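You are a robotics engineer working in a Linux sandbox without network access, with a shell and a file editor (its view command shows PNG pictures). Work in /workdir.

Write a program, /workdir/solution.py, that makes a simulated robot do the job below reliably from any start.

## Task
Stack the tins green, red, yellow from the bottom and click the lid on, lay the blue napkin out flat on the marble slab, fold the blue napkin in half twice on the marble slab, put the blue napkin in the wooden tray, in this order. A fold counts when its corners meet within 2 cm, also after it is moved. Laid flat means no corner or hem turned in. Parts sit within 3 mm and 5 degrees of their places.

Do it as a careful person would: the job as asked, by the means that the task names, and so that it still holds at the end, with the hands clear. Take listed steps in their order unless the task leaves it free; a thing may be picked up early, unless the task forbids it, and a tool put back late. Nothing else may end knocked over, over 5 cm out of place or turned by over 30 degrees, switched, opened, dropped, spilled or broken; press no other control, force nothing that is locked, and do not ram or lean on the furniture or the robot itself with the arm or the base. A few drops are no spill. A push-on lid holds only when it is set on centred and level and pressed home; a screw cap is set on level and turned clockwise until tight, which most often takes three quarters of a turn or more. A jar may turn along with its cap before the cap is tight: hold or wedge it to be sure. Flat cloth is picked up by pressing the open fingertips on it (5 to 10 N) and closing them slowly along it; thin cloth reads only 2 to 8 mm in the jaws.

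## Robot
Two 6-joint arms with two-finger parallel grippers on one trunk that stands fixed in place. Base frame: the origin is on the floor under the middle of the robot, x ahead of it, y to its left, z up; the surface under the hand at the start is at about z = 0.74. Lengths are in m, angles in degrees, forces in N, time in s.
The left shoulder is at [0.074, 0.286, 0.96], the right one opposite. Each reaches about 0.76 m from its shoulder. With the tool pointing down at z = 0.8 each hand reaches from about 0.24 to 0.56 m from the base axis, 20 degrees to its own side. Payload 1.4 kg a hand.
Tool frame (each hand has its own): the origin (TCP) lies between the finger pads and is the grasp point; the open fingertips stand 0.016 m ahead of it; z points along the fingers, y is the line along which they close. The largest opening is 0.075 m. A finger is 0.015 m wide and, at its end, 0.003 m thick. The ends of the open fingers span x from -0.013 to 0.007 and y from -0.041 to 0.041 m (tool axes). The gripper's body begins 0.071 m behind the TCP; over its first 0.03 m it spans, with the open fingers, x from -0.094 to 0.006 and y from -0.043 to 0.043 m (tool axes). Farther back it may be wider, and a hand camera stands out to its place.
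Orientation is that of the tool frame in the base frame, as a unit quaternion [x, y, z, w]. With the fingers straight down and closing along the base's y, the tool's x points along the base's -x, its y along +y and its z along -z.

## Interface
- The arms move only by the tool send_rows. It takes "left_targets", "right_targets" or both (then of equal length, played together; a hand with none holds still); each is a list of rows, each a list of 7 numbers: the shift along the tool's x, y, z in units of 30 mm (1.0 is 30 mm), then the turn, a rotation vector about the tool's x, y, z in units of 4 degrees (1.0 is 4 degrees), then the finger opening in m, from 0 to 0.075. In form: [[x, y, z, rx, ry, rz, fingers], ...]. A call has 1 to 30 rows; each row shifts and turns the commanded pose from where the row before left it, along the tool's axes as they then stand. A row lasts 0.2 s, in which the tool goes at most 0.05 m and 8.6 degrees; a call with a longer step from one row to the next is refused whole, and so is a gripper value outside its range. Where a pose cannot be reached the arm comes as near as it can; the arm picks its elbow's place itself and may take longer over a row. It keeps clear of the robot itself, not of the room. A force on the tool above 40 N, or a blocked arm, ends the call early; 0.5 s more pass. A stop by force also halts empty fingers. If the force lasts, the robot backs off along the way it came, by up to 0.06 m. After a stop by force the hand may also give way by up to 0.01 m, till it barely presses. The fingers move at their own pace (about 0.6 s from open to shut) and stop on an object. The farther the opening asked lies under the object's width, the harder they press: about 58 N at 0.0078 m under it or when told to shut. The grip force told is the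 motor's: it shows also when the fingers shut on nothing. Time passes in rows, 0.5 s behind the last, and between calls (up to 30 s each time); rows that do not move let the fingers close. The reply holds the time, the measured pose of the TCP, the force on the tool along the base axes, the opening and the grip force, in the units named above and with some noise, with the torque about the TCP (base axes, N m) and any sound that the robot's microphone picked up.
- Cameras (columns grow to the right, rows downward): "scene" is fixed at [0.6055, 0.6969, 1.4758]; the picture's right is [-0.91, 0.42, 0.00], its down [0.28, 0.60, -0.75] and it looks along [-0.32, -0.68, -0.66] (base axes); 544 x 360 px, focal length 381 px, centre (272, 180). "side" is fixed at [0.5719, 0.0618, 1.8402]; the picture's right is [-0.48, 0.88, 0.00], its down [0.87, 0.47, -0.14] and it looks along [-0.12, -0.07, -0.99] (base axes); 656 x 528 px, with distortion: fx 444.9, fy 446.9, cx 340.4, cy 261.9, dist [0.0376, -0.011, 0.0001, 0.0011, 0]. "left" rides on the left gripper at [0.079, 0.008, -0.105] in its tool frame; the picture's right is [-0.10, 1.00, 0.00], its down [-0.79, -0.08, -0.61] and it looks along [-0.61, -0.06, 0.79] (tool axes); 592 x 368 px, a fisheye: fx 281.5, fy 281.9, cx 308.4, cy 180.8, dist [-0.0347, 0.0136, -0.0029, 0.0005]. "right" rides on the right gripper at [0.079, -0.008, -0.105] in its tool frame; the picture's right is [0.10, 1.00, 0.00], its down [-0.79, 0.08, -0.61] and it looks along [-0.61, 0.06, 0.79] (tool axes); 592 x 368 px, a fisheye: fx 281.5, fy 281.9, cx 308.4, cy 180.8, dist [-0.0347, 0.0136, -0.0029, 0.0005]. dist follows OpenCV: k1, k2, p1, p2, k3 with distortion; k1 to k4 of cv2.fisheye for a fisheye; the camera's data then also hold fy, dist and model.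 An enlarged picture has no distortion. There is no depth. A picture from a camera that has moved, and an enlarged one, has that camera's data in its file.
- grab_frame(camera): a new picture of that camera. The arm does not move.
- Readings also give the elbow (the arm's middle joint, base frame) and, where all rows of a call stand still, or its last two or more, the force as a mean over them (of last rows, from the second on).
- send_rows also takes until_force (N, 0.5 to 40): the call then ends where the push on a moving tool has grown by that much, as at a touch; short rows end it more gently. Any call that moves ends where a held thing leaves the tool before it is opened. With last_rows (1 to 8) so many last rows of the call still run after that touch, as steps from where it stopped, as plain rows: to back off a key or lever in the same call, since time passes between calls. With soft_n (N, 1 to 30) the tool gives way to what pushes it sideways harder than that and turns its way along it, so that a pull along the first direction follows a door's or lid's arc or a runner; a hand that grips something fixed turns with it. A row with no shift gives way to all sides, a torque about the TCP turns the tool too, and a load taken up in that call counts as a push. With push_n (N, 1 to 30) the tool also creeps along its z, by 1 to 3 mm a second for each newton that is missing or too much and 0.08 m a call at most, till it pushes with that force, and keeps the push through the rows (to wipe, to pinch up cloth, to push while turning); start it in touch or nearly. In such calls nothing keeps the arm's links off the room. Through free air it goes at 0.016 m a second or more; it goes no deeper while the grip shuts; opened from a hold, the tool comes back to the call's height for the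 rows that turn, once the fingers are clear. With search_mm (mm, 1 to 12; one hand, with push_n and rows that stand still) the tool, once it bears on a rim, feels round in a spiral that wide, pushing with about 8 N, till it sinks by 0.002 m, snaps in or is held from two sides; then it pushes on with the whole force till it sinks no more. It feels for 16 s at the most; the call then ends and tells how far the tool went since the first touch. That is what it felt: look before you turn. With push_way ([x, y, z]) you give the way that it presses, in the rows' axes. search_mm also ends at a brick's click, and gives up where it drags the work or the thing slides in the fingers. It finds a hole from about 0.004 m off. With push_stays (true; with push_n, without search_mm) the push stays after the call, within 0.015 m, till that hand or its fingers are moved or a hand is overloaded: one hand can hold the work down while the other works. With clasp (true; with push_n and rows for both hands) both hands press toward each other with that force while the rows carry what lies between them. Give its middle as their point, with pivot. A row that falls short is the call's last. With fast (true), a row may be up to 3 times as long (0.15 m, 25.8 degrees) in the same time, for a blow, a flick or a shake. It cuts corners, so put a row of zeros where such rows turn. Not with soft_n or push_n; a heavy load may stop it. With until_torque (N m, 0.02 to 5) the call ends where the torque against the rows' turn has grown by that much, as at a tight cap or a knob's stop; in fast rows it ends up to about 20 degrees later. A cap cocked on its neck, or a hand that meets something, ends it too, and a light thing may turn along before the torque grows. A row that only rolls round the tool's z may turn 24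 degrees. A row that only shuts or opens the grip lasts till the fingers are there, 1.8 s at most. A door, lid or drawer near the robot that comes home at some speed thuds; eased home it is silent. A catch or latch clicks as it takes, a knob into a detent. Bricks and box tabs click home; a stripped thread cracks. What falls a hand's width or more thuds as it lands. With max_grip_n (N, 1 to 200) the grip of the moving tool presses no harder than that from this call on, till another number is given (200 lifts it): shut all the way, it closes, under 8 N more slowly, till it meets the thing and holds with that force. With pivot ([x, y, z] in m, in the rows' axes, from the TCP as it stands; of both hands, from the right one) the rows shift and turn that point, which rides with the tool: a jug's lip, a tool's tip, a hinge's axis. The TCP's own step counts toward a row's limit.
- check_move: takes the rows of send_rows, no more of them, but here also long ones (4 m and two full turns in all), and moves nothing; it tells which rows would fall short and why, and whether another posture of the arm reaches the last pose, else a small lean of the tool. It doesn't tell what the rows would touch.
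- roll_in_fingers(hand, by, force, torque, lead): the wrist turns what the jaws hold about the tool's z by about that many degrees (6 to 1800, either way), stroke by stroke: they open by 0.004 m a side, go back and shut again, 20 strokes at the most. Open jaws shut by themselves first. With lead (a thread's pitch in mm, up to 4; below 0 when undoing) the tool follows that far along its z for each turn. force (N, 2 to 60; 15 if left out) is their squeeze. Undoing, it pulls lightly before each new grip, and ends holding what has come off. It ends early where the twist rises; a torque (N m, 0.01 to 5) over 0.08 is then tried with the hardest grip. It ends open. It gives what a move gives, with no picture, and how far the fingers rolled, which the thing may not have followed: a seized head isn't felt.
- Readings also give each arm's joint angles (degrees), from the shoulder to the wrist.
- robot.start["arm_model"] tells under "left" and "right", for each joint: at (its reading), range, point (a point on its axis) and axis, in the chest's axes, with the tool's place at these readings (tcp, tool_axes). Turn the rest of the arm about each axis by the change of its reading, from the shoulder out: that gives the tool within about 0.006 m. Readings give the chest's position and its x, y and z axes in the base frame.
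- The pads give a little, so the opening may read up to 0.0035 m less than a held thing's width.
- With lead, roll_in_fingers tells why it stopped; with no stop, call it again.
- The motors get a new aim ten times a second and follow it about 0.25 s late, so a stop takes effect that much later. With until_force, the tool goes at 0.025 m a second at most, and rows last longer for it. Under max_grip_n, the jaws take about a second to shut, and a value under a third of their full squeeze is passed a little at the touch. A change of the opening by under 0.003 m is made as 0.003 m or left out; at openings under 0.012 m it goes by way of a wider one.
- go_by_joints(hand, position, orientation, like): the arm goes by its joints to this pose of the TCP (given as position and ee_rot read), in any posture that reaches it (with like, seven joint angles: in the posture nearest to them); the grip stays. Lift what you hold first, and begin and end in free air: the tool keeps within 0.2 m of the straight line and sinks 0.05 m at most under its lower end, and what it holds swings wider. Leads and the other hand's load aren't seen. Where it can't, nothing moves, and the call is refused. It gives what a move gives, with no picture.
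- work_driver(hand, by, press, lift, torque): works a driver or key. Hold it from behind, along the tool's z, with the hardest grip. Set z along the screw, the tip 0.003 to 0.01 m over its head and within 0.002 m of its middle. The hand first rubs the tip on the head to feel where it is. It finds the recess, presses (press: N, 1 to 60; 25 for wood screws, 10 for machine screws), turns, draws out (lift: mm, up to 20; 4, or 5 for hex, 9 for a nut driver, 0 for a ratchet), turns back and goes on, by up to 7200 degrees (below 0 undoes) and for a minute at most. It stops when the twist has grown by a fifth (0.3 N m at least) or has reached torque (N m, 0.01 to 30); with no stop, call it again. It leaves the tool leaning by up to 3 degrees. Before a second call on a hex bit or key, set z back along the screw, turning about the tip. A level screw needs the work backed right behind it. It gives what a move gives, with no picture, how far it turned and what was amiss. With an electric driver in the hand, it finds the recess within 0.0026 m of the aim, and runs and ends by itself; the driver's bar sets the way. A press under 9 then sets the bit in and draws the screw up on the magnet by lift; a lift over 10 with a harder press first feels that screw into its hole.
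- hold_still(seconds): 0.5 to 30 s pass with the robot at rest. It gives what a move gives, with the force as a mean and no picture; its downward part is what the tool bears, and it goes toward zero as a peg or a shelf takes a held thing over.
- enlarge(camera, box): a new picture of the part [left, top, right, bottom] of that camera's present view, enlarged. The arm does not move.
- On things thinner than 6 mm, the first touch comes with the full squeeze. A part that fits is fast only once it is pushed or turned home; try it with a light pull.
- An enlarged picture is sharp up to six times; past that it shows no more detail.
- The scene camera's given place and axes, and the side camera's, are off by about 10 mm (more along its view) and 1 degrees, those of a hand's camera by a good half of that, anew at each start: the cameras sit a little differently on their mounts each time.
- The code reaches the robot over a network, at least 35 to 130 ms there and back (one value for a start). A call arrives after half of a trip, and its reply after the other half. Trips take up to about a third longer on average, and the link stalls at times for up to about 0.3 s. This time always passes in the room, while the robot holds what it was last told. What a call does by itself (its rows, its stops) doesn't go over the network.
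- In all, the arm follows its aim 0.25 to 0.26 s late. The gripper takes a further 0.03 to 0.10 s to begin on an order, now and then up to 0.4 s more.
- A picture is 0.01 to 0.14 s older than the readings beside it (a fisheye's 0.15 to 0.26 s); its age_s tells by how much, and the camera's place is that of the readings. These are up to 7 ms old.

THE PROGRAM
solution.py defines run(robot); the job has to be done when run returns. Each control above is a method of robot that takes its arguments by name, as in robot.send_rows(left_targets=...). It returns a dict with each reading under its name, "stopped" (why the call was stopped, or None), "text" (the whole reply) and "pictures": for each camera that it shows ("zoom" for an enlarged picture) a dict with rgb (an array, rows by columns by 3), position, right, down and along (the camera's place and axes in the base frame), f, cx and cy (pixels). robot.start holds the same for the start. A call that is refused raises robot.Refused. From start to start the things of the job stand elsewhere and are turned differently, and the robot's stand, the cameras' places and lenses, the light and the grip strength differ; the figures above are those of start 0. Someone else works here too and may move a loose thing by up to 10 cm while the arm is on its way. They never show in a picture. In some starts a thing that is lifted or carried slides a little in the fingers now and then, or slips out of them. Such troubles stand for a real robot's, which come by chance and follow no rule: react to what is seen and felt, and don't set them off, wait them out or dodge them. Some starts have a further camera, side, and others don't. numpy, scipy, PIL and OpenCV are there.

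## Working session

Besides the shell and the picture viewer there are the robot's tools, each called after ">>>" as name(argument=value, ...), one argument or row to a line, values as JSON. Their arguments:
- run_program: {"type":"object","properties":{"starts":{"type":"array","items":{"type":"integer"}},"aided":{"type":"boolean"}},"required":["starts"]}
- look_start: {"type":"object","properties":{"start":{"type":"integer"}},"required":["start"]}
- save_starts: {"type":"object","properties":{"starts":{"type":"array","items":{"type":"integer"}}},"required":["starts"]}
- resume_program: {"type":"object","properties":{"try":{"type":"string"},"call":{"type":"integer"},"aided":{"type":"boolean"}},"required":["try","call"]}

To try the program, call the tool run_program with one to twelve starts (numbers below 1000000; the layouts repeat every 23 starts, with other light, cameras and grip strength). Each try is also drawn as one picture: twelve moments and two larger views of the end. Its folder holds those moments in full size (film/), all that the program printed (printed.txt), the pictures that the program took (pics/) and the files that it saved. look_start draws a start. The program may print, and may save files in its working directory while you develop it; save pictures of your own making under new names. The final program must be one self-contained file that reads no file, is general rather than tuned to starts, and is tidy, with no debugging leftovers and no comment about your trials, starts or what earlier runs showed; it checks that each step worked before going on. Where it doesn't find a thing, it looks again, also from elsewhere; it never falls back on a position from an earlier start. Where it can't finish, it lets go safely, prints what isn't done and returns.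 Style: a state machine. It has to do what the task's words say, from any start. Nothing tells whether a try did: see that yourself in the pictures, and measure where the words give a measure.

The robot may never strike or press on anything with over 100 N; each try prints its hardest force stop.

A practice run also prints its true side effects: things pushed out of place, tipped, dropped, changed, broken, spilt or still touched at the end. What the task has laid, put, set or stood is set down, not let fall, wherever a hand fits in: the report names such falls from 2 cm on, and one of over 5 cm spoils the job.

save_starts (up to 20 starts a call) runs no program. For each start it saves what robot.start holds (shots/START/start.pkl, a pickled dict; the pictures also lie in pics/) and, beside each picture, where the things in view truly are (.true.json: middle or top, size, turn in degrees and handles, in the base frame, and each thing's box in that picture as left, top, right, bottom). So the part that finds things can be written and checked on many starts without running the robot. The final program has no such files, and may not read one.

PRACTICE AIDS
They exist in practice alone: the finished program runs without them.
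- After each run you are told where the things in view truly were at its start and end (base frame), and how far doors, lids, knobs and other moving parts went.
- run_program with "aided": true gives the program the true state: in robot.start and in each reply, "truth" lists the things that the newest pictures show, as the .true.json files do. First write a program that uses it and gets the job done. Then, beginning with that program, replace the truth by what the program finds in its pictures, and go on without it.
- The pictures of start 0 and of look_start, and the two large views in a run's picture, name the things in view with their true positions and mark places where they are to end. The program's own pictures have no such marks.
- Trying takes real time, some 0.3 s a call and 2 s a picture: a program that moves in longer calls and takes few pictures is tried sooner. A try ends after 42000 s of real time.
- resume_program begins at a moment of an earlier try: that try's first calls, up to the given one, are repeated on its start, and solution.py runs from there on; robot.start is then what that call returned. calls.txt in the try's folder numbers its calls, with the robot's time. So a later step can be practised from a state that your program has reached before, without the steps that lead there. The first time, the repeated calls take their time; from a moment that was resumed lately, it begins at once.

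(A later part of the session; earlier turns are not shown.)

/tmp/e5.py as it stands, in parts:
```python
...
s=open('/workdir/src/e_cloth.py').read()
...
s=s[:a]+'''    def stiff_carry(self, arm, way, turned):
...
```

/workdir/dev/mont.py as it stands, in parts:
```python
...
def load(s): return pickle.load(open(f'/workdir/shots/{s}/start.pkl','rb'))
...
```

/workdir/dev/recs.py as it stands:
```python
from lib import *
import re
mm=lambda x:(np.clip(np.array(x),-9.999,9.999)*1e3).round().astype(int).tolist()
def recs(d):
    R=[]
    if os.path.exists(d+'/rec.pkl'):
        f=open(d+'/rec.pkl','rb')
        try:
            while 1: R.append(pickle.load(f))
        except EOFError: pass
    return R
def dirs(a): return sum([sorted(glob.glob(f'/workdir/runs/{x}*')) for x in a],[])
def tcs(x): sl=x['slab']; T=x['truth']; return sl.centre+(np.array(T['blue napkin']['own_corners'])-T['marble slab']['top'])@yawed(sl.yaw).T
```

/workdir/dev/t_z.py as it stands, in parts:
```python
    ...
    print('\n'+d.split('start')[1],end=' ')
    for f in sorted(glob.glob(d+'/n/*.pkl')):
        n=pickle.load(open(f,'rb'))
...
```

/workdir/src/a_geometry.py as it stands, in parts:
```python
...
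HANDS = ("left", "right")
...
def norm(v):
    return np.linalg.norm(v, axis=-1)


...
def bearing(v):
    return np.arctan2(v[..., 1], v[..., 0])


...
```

View /workdir/view/v.png

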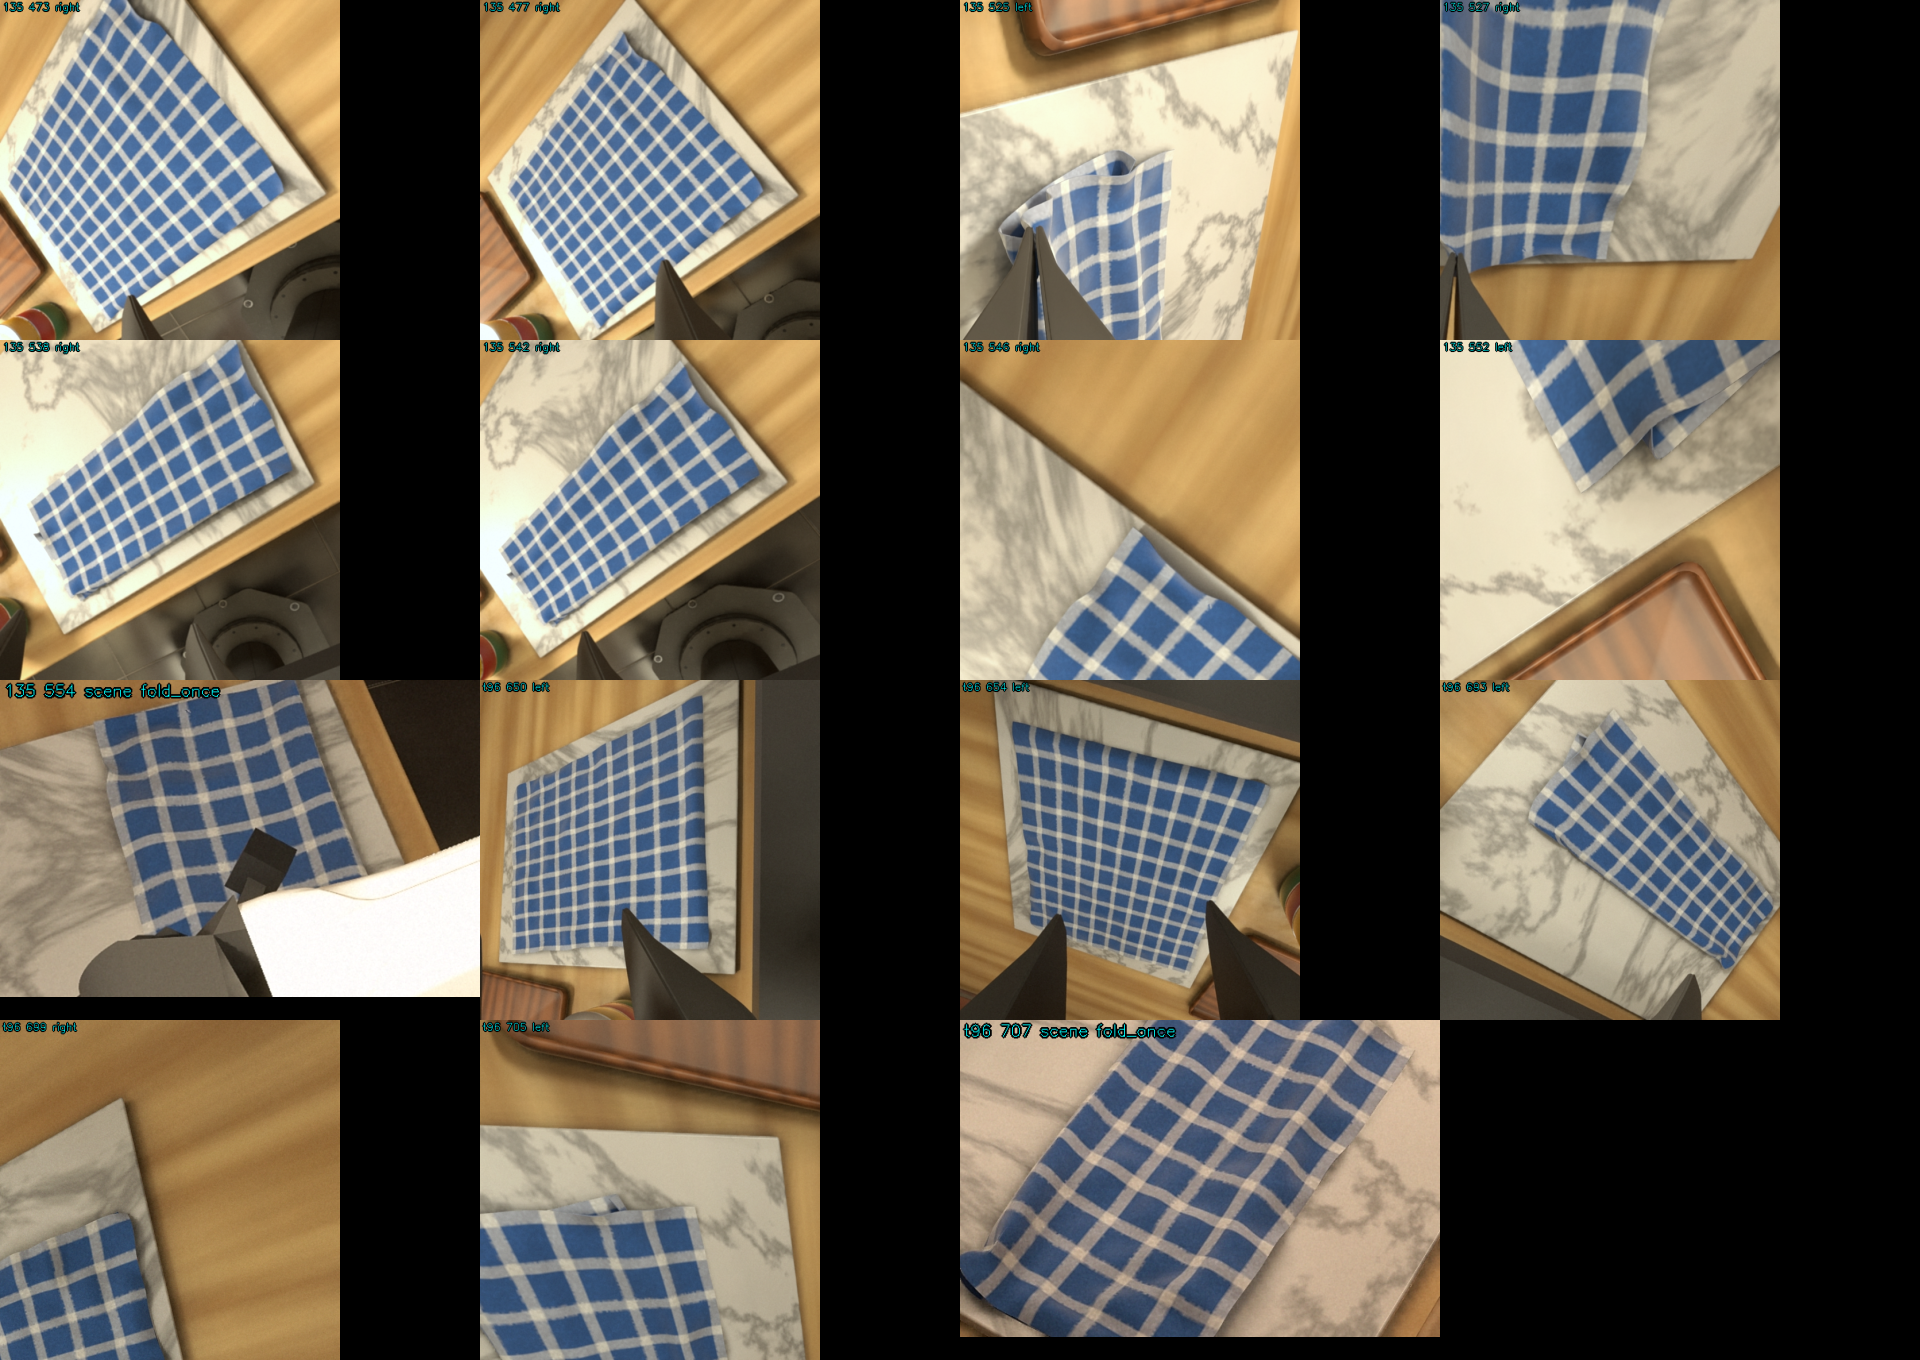

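```bash
cd /workdir/dev && cat > t_curl.py <<'EOF'
from recs import *
rows=[]
for d in dirs(sys.argv[1:]):
    R=[r for r in recs(d) if r['tag']=='pinched']; ns=[pickle.load(open(f,'rb')) for f in sorted(glob.glob(d+'/n/*.pkl'))]; ns=[n for n in ns if n['true'] is not None]
    start=0; prev=np.zeros(4)
    for a,b in zip(ns,ns[1:]+[None]):
        if a['open']>0.92 and (b is None or b['open']<0.85):
            z=(a['true'][:,2]-a['slab']['centre'][2]-0.001)*1e3
            P=[r for r in R if start<r['n']<a['n']]
            D=np.array([norm(r['true']-r['tips'][h][:3,3])*1e3 for r in P for h in HANDS if r['jaws'][h]<0.008])
            c=a['true']; o=np.argsort(bearing(c-c.mean(0)))
            print(d.split('start')[1],a['n'],''.join(map(str,o)),*[f"| z{z[k]:.0f} "+','.join(f'{x:.0f}' for x in D[:,k] if x<60) for k in range(4)])
            rows+=[[z[k],D[:,k].min(),k,prev[k],list(o).index(k)] for k in range(4)]; start=a['n']; prev=z
A=np.array(rows)
for lo,hi in (0,15),(15,25),(25,35),(35,50),(50,70),(70,999):
    print(lo,hi,*[f"par{p}: n={s.sum()} mean z {A[s,0].mean():.1f} curled {(A[s,0]>=7).sum()}" for p in(0,1) for s in [(A[:,1]>=lo)&(A[:,1]<hi)&(A[:,2]%2==p)&(A[:,3]<5)] if s.any()])
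print([(k,A[A[:,4]==k,0].mean().round(1)) for k in range(4)])
EOF
python3 t_curl.py 224 225
```

```text
101 710 0123 | z11 37,34,26 | z5 24,25,51 | z0 55,55 | z3 13,35
101 1284 0321 | z1 16,54,55 | z0 18,60,34 | z0 57,56 | z4 59,40
102 394 2301 | z0 54,28,30 | z0  | z0 34,53 | z4 39,51,51
102 817 1032 | z0 43,56,50 | z0 47,21,42,33 | z0 15,33,19,25 | z15 12,44,33,19,20
102 1200 1032 | z0 57,55 | z0  | z0 43 | z8 53
103 512 2301 | z3 58,49 | z0 33 | z0 28,25,46,42,41,29,45 | z12 40,39
103 801 3210 | z0 58,36 | z8 54 | z2 20,57,53 | z0 13,56,24
105 465 2301 | z0  | z2 35 | z2 35 | z0 38,36
105 930 3210 | z0 41,39 | z5 39,49 | z0 14,49,35,35 | z0 18,49
105 1199 1230 | z0 57,28 | z0 21,48 | z1 43,41 | z0 49
105 1429 1032 | z3 12,28,23,22 | z3 43,48,48,39 | z0 44,43,43,36 | z5 28,4,17,53
108 742 0321 | z5 37,58,25,40,16,20,21,32 | z2 34,16,35 | z0 6 | z9 34,51,38,10,55,36,53,54
108 1371 0321 | z8 15,53,28,40 | z0 53,34,19 | z0 55,47 | z11 18,36,44
109 535 0123 | z13 11,54,59,38 | z0 52,35,38 | z0 24,17 | z1 18,51,31
109 840 0123 | z0 56,33 | z0 42,42 | z0  | z0 
109 1074 0123 | z2 58,36 | z0 43,39 | z0 57 | z0 47
109 1446 2103 | z8 56 | z9 27 | z0 37 | z13 
110 527 0123 | z0  | z0 13,36 | z13 40,40 | z0 19
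110 1228 1230 | z0 19,25,57,57,36 | z0 14,41,48 | z7 32,30,30 | z9 31,47,20,4
92 837 2301 | z1 57,58,57,35,48,38,3 | z0 27,30,20 | z4 56,43,29 | z0 29,38,59
92 1233 3012 | z2  | z0 23 | z1 33,16 | z0 49,38,25
93 862 3210 | z0 20,21 | z15 31,29 | z3 13,18,26,39,49,38 | z0 39,39,35,26,48
96 654 2301 | z2 53,43,55 | z0 52,37 | z0 37,28,39 | z0 32,50,43,17,42,45
96 994 3210 | z0 47,37 | z8 32,45 | z0 13,31,31 | z7 17,36,35
97 481 2301 | z0  | z0 30,35 | z0 50,35 | z2 50,42
97 1338 0123 | z2 44,50,41,41,41 | z2 35,60,46 | z2 42,45,17,42,32 | z0 23,42,34
99 589 3210 | z0 28,34 | z3 25,25 | z0 48,41,45,32,34 | z0 38,41,25,58,37,37,42,36
99 863 0321 | z0 45 | z4 45,27 | z19 24,54 | z0 20,38,38
117 544 2103 | z2 38,59 | z12 10,8 | z0 37 | z1 37,35
117 1282 3012 | z8 54,49,51 | z0 15,52,41,52 | z1 16,40,25 | z8 54
119 640 1230 | z0 59,51,42 | z12 46,50,35,33,33,38 | z0 53,56,60 | z0 44,47,30
119 1172 3012 | z0 48,28,30 | z12 7,41,20 | z2 20,41,32 | z0 35,39,30
122 820 1032 | z0 58,50,38,29,41,42 | z6 35,51,20,31 | z0 22,27,43 | z0 40,52,52
123 525 3210 | z0 21 | z0  | z0 50,51 | z1 29
123 1206 1230 | z6 55,25 | z2 37,34,29 | z0 43,48,48 | z4 57,43,47
124 567 3210 | z0 51,39 | z9 46 | z0 41,56 | z0 30,33,33,25,50
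124 1050 1230 | z11 23 | z0 30 | z0 51,48 | z15 60
124 1499 3210 | z2 32 | z0 55 | z0 44,46,46,21,19 | z0 35,45,59
126 526 0123 | z11 39,37,15 | z0  | z0 44 | z12 41,21,24,23,24,37
126 1142 1230 | z7 5,34,28,29,34,35,32,40,32 | z9 21,37,34,34,21,18,17,9,37 | z1 34,59,33,46,38,33,42,24,34,40,40 | z10 39,44,20,54,41,27,56
127 368 3012 | z0 49 | z0  | z0 48 | z2 44,37,42,12
127 908 3210 | z1 20,43,47,46,42,45,19,29,38 | z2 39 | z11 42,35,47,27,25 | z13 14,52,37,23,23,47,33
129 706 0321 | z0 39 | z0 19,24 | z0 29 | z0 28,28
129 1360 2103 | z0 13,51,20 | z0 47,41,25,26 | z0 49,22,12,44,40 | z0 12,29,55,52
132 641 2301 | z0 31,54 | z0 34 | z0 44,33,47 | z4 46,17,32,32,56,43
132 1267 1032 | z0 24,41,34,38,38 | z5 38,59,22,38 | z1 34,34,34,2,31,31,38,13,35,24 | z0 58,49,54,31,36
133 584 1032 | z0 41 | z1 28,31,25,14,40 | z4 52,32 | z0 40
133 1366 1032 | z0 22,44 | z4 13,33,37,40,19 | z0 48,57,25 | z0 49,10,33
135 477 2301 | z1 58 | z3 35 | z11  | z7 36,31
0 15 par0: n=11 mean z 1.9 curled 1 par1: n=15 mean z 5.5 curled 6
15 25 par0: n=20 mean z 3.4 curled 4 par1: n=20 mean z 2.1 curled 2
25 35 par0: n=18 mean z 1.4 curled 1 par1: n=20 mean z 3.1 curled 5
35 50 par0: n=29 mean z 1.2 curled 2 par1: n=22 mean z 2.4 curled 2
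50 70 par0: n=12 mean z 1.7 curled 2 par1: n=6 mean z 5.2 curled 3
70 999 par0: n=2 mean z 1.0 curled 0 par1: n=5 mean z 2.6 curled 1
[(0, np.float64(2.9)), (1, np.float64(2.4)), (2, np.float64(3.7)), (3, np.float64(1.6))]
```

```bash
cd /workdir && ls && wc -l src/*.py exp/*.py && cat dev/x.sh && cat src/f_job.py
```

```text
__pycache__
bak
dev
exp
pics
runs
shots
solution.py
src
start0
view
   245 src/a_geometry.py
   180 src/b1_view.py
   127 src/b2_tiffin.py
   174 src/b3_napkin.py
   469 src/c_rig.py
   269 src/d_tiffin.py
   320 src/e_cloth.py
   462 src/e_napkin.py
   164 src/f_job.py
    26 exp/c1.py
    12 exp/c2.py
    18 exp/c3.py
    15 exp/c4.py
    23 exp/cal3.py
    24 exp/cal4.py
    23 exp/calib.py
    86 exp/common.py
    49 exp/common2.py
    61 exp/common3.py
    60 exp/common4.py
     8 exp/d1.py
    28 exp/d2.py
    15 exp/d3.py
    25 exp/d4.py
    14 exp/d5.py
    24 exp/d6.py
     9 exp/d7.py
    22 exp/d8.py
    25 exp/e1.py
     5 exp/f1.py
    24 exp/f2.py
     4 exp/f3.py
     8 exp/f4.py
    12 exp/f5.py
     1 exp/film.py
     1 exp/full.py
     2 exp/g.py
    17 exp/g1.py
    24 exp/g2.py
     8 exp/g3.py
     3 exp/g4.py
   149 exp/geom0.py
    26 exp/h.py
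    20 exp/i.py
    33 exp/ident.py
    17 exp/j.py
     6 exp/k.py
   104 exp/lib0.py
    15 exp/loop.py
    40 exp/loop1.py
    53 exp/mid.py
    25 exp/p.py
    19 exp/probe.py
    21 exp/s1.py
    18 exp/s2.py
    27 exp/t1.py
    91 exp/two.py
    34 exp/v225.py
    78 exp/view0.py
     8 exp/w1.py
    24 exp/z1.py
    22 exp/z2.py
  3916 total
#!/bin/bash
cd /workdir; dev/mkexp.sh src/*.py dev/hooks.py dev/jobhooks.py dev/clothhooks.py "$@"


# ---------------------------------------------------------------- the job

class Job:
    """The state machine: each state is a method that returns the name of the next one."""

    AFTER_SETBACK = {"calibrate": "calibrate", "find_parts": "find_parts", "move_part": "find_parts"}
    PATIENCE = {"calibrate": 4, "find_parts": 10, "fold_once": 8, "finish": 3}
    REMEDIES = ("scrape", "sweep", "scrape", "smooth", "sweep", "scrape", "sweep")
    MOST_PULLS = 4

    def __init__(self, robot):
        self.rig = Rig(robot)
        self.tiffin, self.napkin = Tiffin(self.rig), Napkin(self.rig)
        self.state, self.visits = "calibrate", collections.Counter()
        self.folds, self.draws, self.layings, self.remedies, self.pulls = 0, 0, 0, 0, 0

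    def calibrate(self):
        self.rig.locate_slab()
        self.rig.calibrate()
        return "find_parts"

    def find_parts(self):
        if self.tiffin.next is None:
            return "find_napkin"
        self.tiffin.survey()
        return "move_part"

    def move_part(self):
        self.tiffin.move_next()
        return "move_part" if self.tiffin.next else "find_napkin"

    def find_napkin(self):
        self.napkin.search()
        return self.next_for_napkin()

    def next_for_napkin(self):
        """The state that follows from how the napkin lies; a fold only counts while the napkin keeps its shape."""
        napkin = self.napkin
        if self.folds == 2 and napkin.is_quartered():
            napkin.locate_tray()
            if napkin.is_in_tray():
                return "finish"
            return "tuck_in" if self.rig.tray.beyond(napkin.cloth.centre) < -0.055 else "line_up"
        if self.folds == 1 and napkin.is_halved():
            return "fold_twice" if napkin.overhangs() else "slide_out"
        self.folds = 0
        if napkin.is_flat():
            if napkin.slack_line() and self.pulls < self.MOST_PULLS:
                return "smooth"
            return "fold_once" if napkin.lies_at(napkin.mat) and napkin.is_on_slab() else "slide_to_mat"
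        if napkin.is_nearly_flat() and self.remedies < len(self.REMEDIES):
            self.remedies += 1
            return self.REMEDIES[self.remedies - 1]
        if napkin.shows_near_hem() and not napkin.is_folded() and self.layings < 2:
            return "lay_flat"
        return "draw_out" if napkin.is_in_reach() else "fetch"

    def fetch(self):
        self.napkin.fetch()
        return "find_napkin"

    def draw_out(self):
        stays_doubled = self.draws % 3 == 2 or self.layings and self.napkin.cloth.share < 0.55
        self.draws, self.layings, self.remedies, self.pulls = self.draws + 1, 0, 0, 0
        self.napkin.draw_out(peel=stays_doubled)
        return "stretch"

    def stretch(self):
        self.napkin.stretch()
        return self.next_for_napkin()

    def lay_flat(self):
        self.layings, self.remedies, self.pulls = self.layings + 1, 0, 0
        self.napkin.lay_flat()
        return self.next_for_napkin()

    def scrape(self):
        self.napkin.scrape()
        return self.next_for_napkin()

    def sweep(self):
        self.napkin.sweep()
        return self.next_for_napkin()

    def smooth(self):
        if self.napkin.slack_line():
            self.pulls += 1
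            self.napkin.smooth()
        return self.next_for_napkin()

    def slide_to_mat(self):
        self.pulls = self.MOST_PULLS
        self.napkin.slide_to(self.napkin.mat, self.napkin.skew_to(self.rig.slab))
        return self.next_for_napkin()

    def tolerance(self, limits):
        """By how much a fold's corners may seem to miss: the more, the more often the napkin has been creased."""
        return np.interp(self.visits["fold_once"], (1, self.PATIENCE["fold_once"]), limits)

    def fold_once(self):
        self.folds = 1 if self.napkin.fold_once() <= self.tolerance(FIRST_FOLD) else 0
        return self.next_for_napkin()

    def slide_out(self):
        self.napkin.slide_out()
        return self.next_for_napkin()

    def fold_twice(self):
        self.folds = 2 if self.napkin.fold_twice() <= self.tolerance(SECOND_FOLD) else 0
        return self.next_for_napkin()

    def line_up(self):
        if self.rig.slab.beyond(self.napkin.cloth.centre) < -0.04:
            self.napkin.line_up()
        return "put_away" if self.napkin.is_quartered() else "find_napkin"

    def put_away(self):
        self.folds = 2 if self.napkin.put_away() <= self.tolerance(SECOND_FOLD) else 0
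        return self.next_for_napkin()

    def tuck_in(self):
        self.napkin.slide_to(self.rig.tray.centre, self.napkin.skew_to(self.rig.tray))
        return self.next_for_napkin()

    def finish(self):
        for arm in self.rig.arms:
            self.rig.rest(arm)
        return "done"

    def step(self):
        """Runs one state; after a setback the hands put down what they hold, and the robot looks again."""
        try:
            self.state = getattr(self, self.state)()
        except (Setback, self.rig.robot.Refused) as setback:
            self.report(setback)
            self.state = self.AFTER_SETBACK.get(self.state, "find_napkin")
            with contextlib.suppress(Setback, self.rig.robot.Refused):
                self.tiffin.put_back()
                self.napkin.put_down()

    def report(self, setback):
        print(f"Setback in {self.state}: {setback}")

    def left_to_do(self):
        stacking = ["click the lid on" if name == "lid" else f"stack the {name} tin" for name in PARTS[len(self.tiffin.stack):]]
        folding = ["lay the napkin flat and fold it", "fold the napkin a second time", "put the napkin in the tray"]
        return stacking + folding[self.folds:]

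    def run(self):
        while self.state != "done" and self.visits[self.state] < self.PATIENCE.get(self.state, 30):
            self.visits[self.state] += 1
            self.step()
        if self.state == "done":
            print("The job is done.")
            return
        with contextlib.suppress(Setback, self.rig.robot.Refused):
            self.finish()
        print("Not done: " + "; ".join(self.left_to_do()) + ".")


def run(robot):
    Job(robot).run()
```

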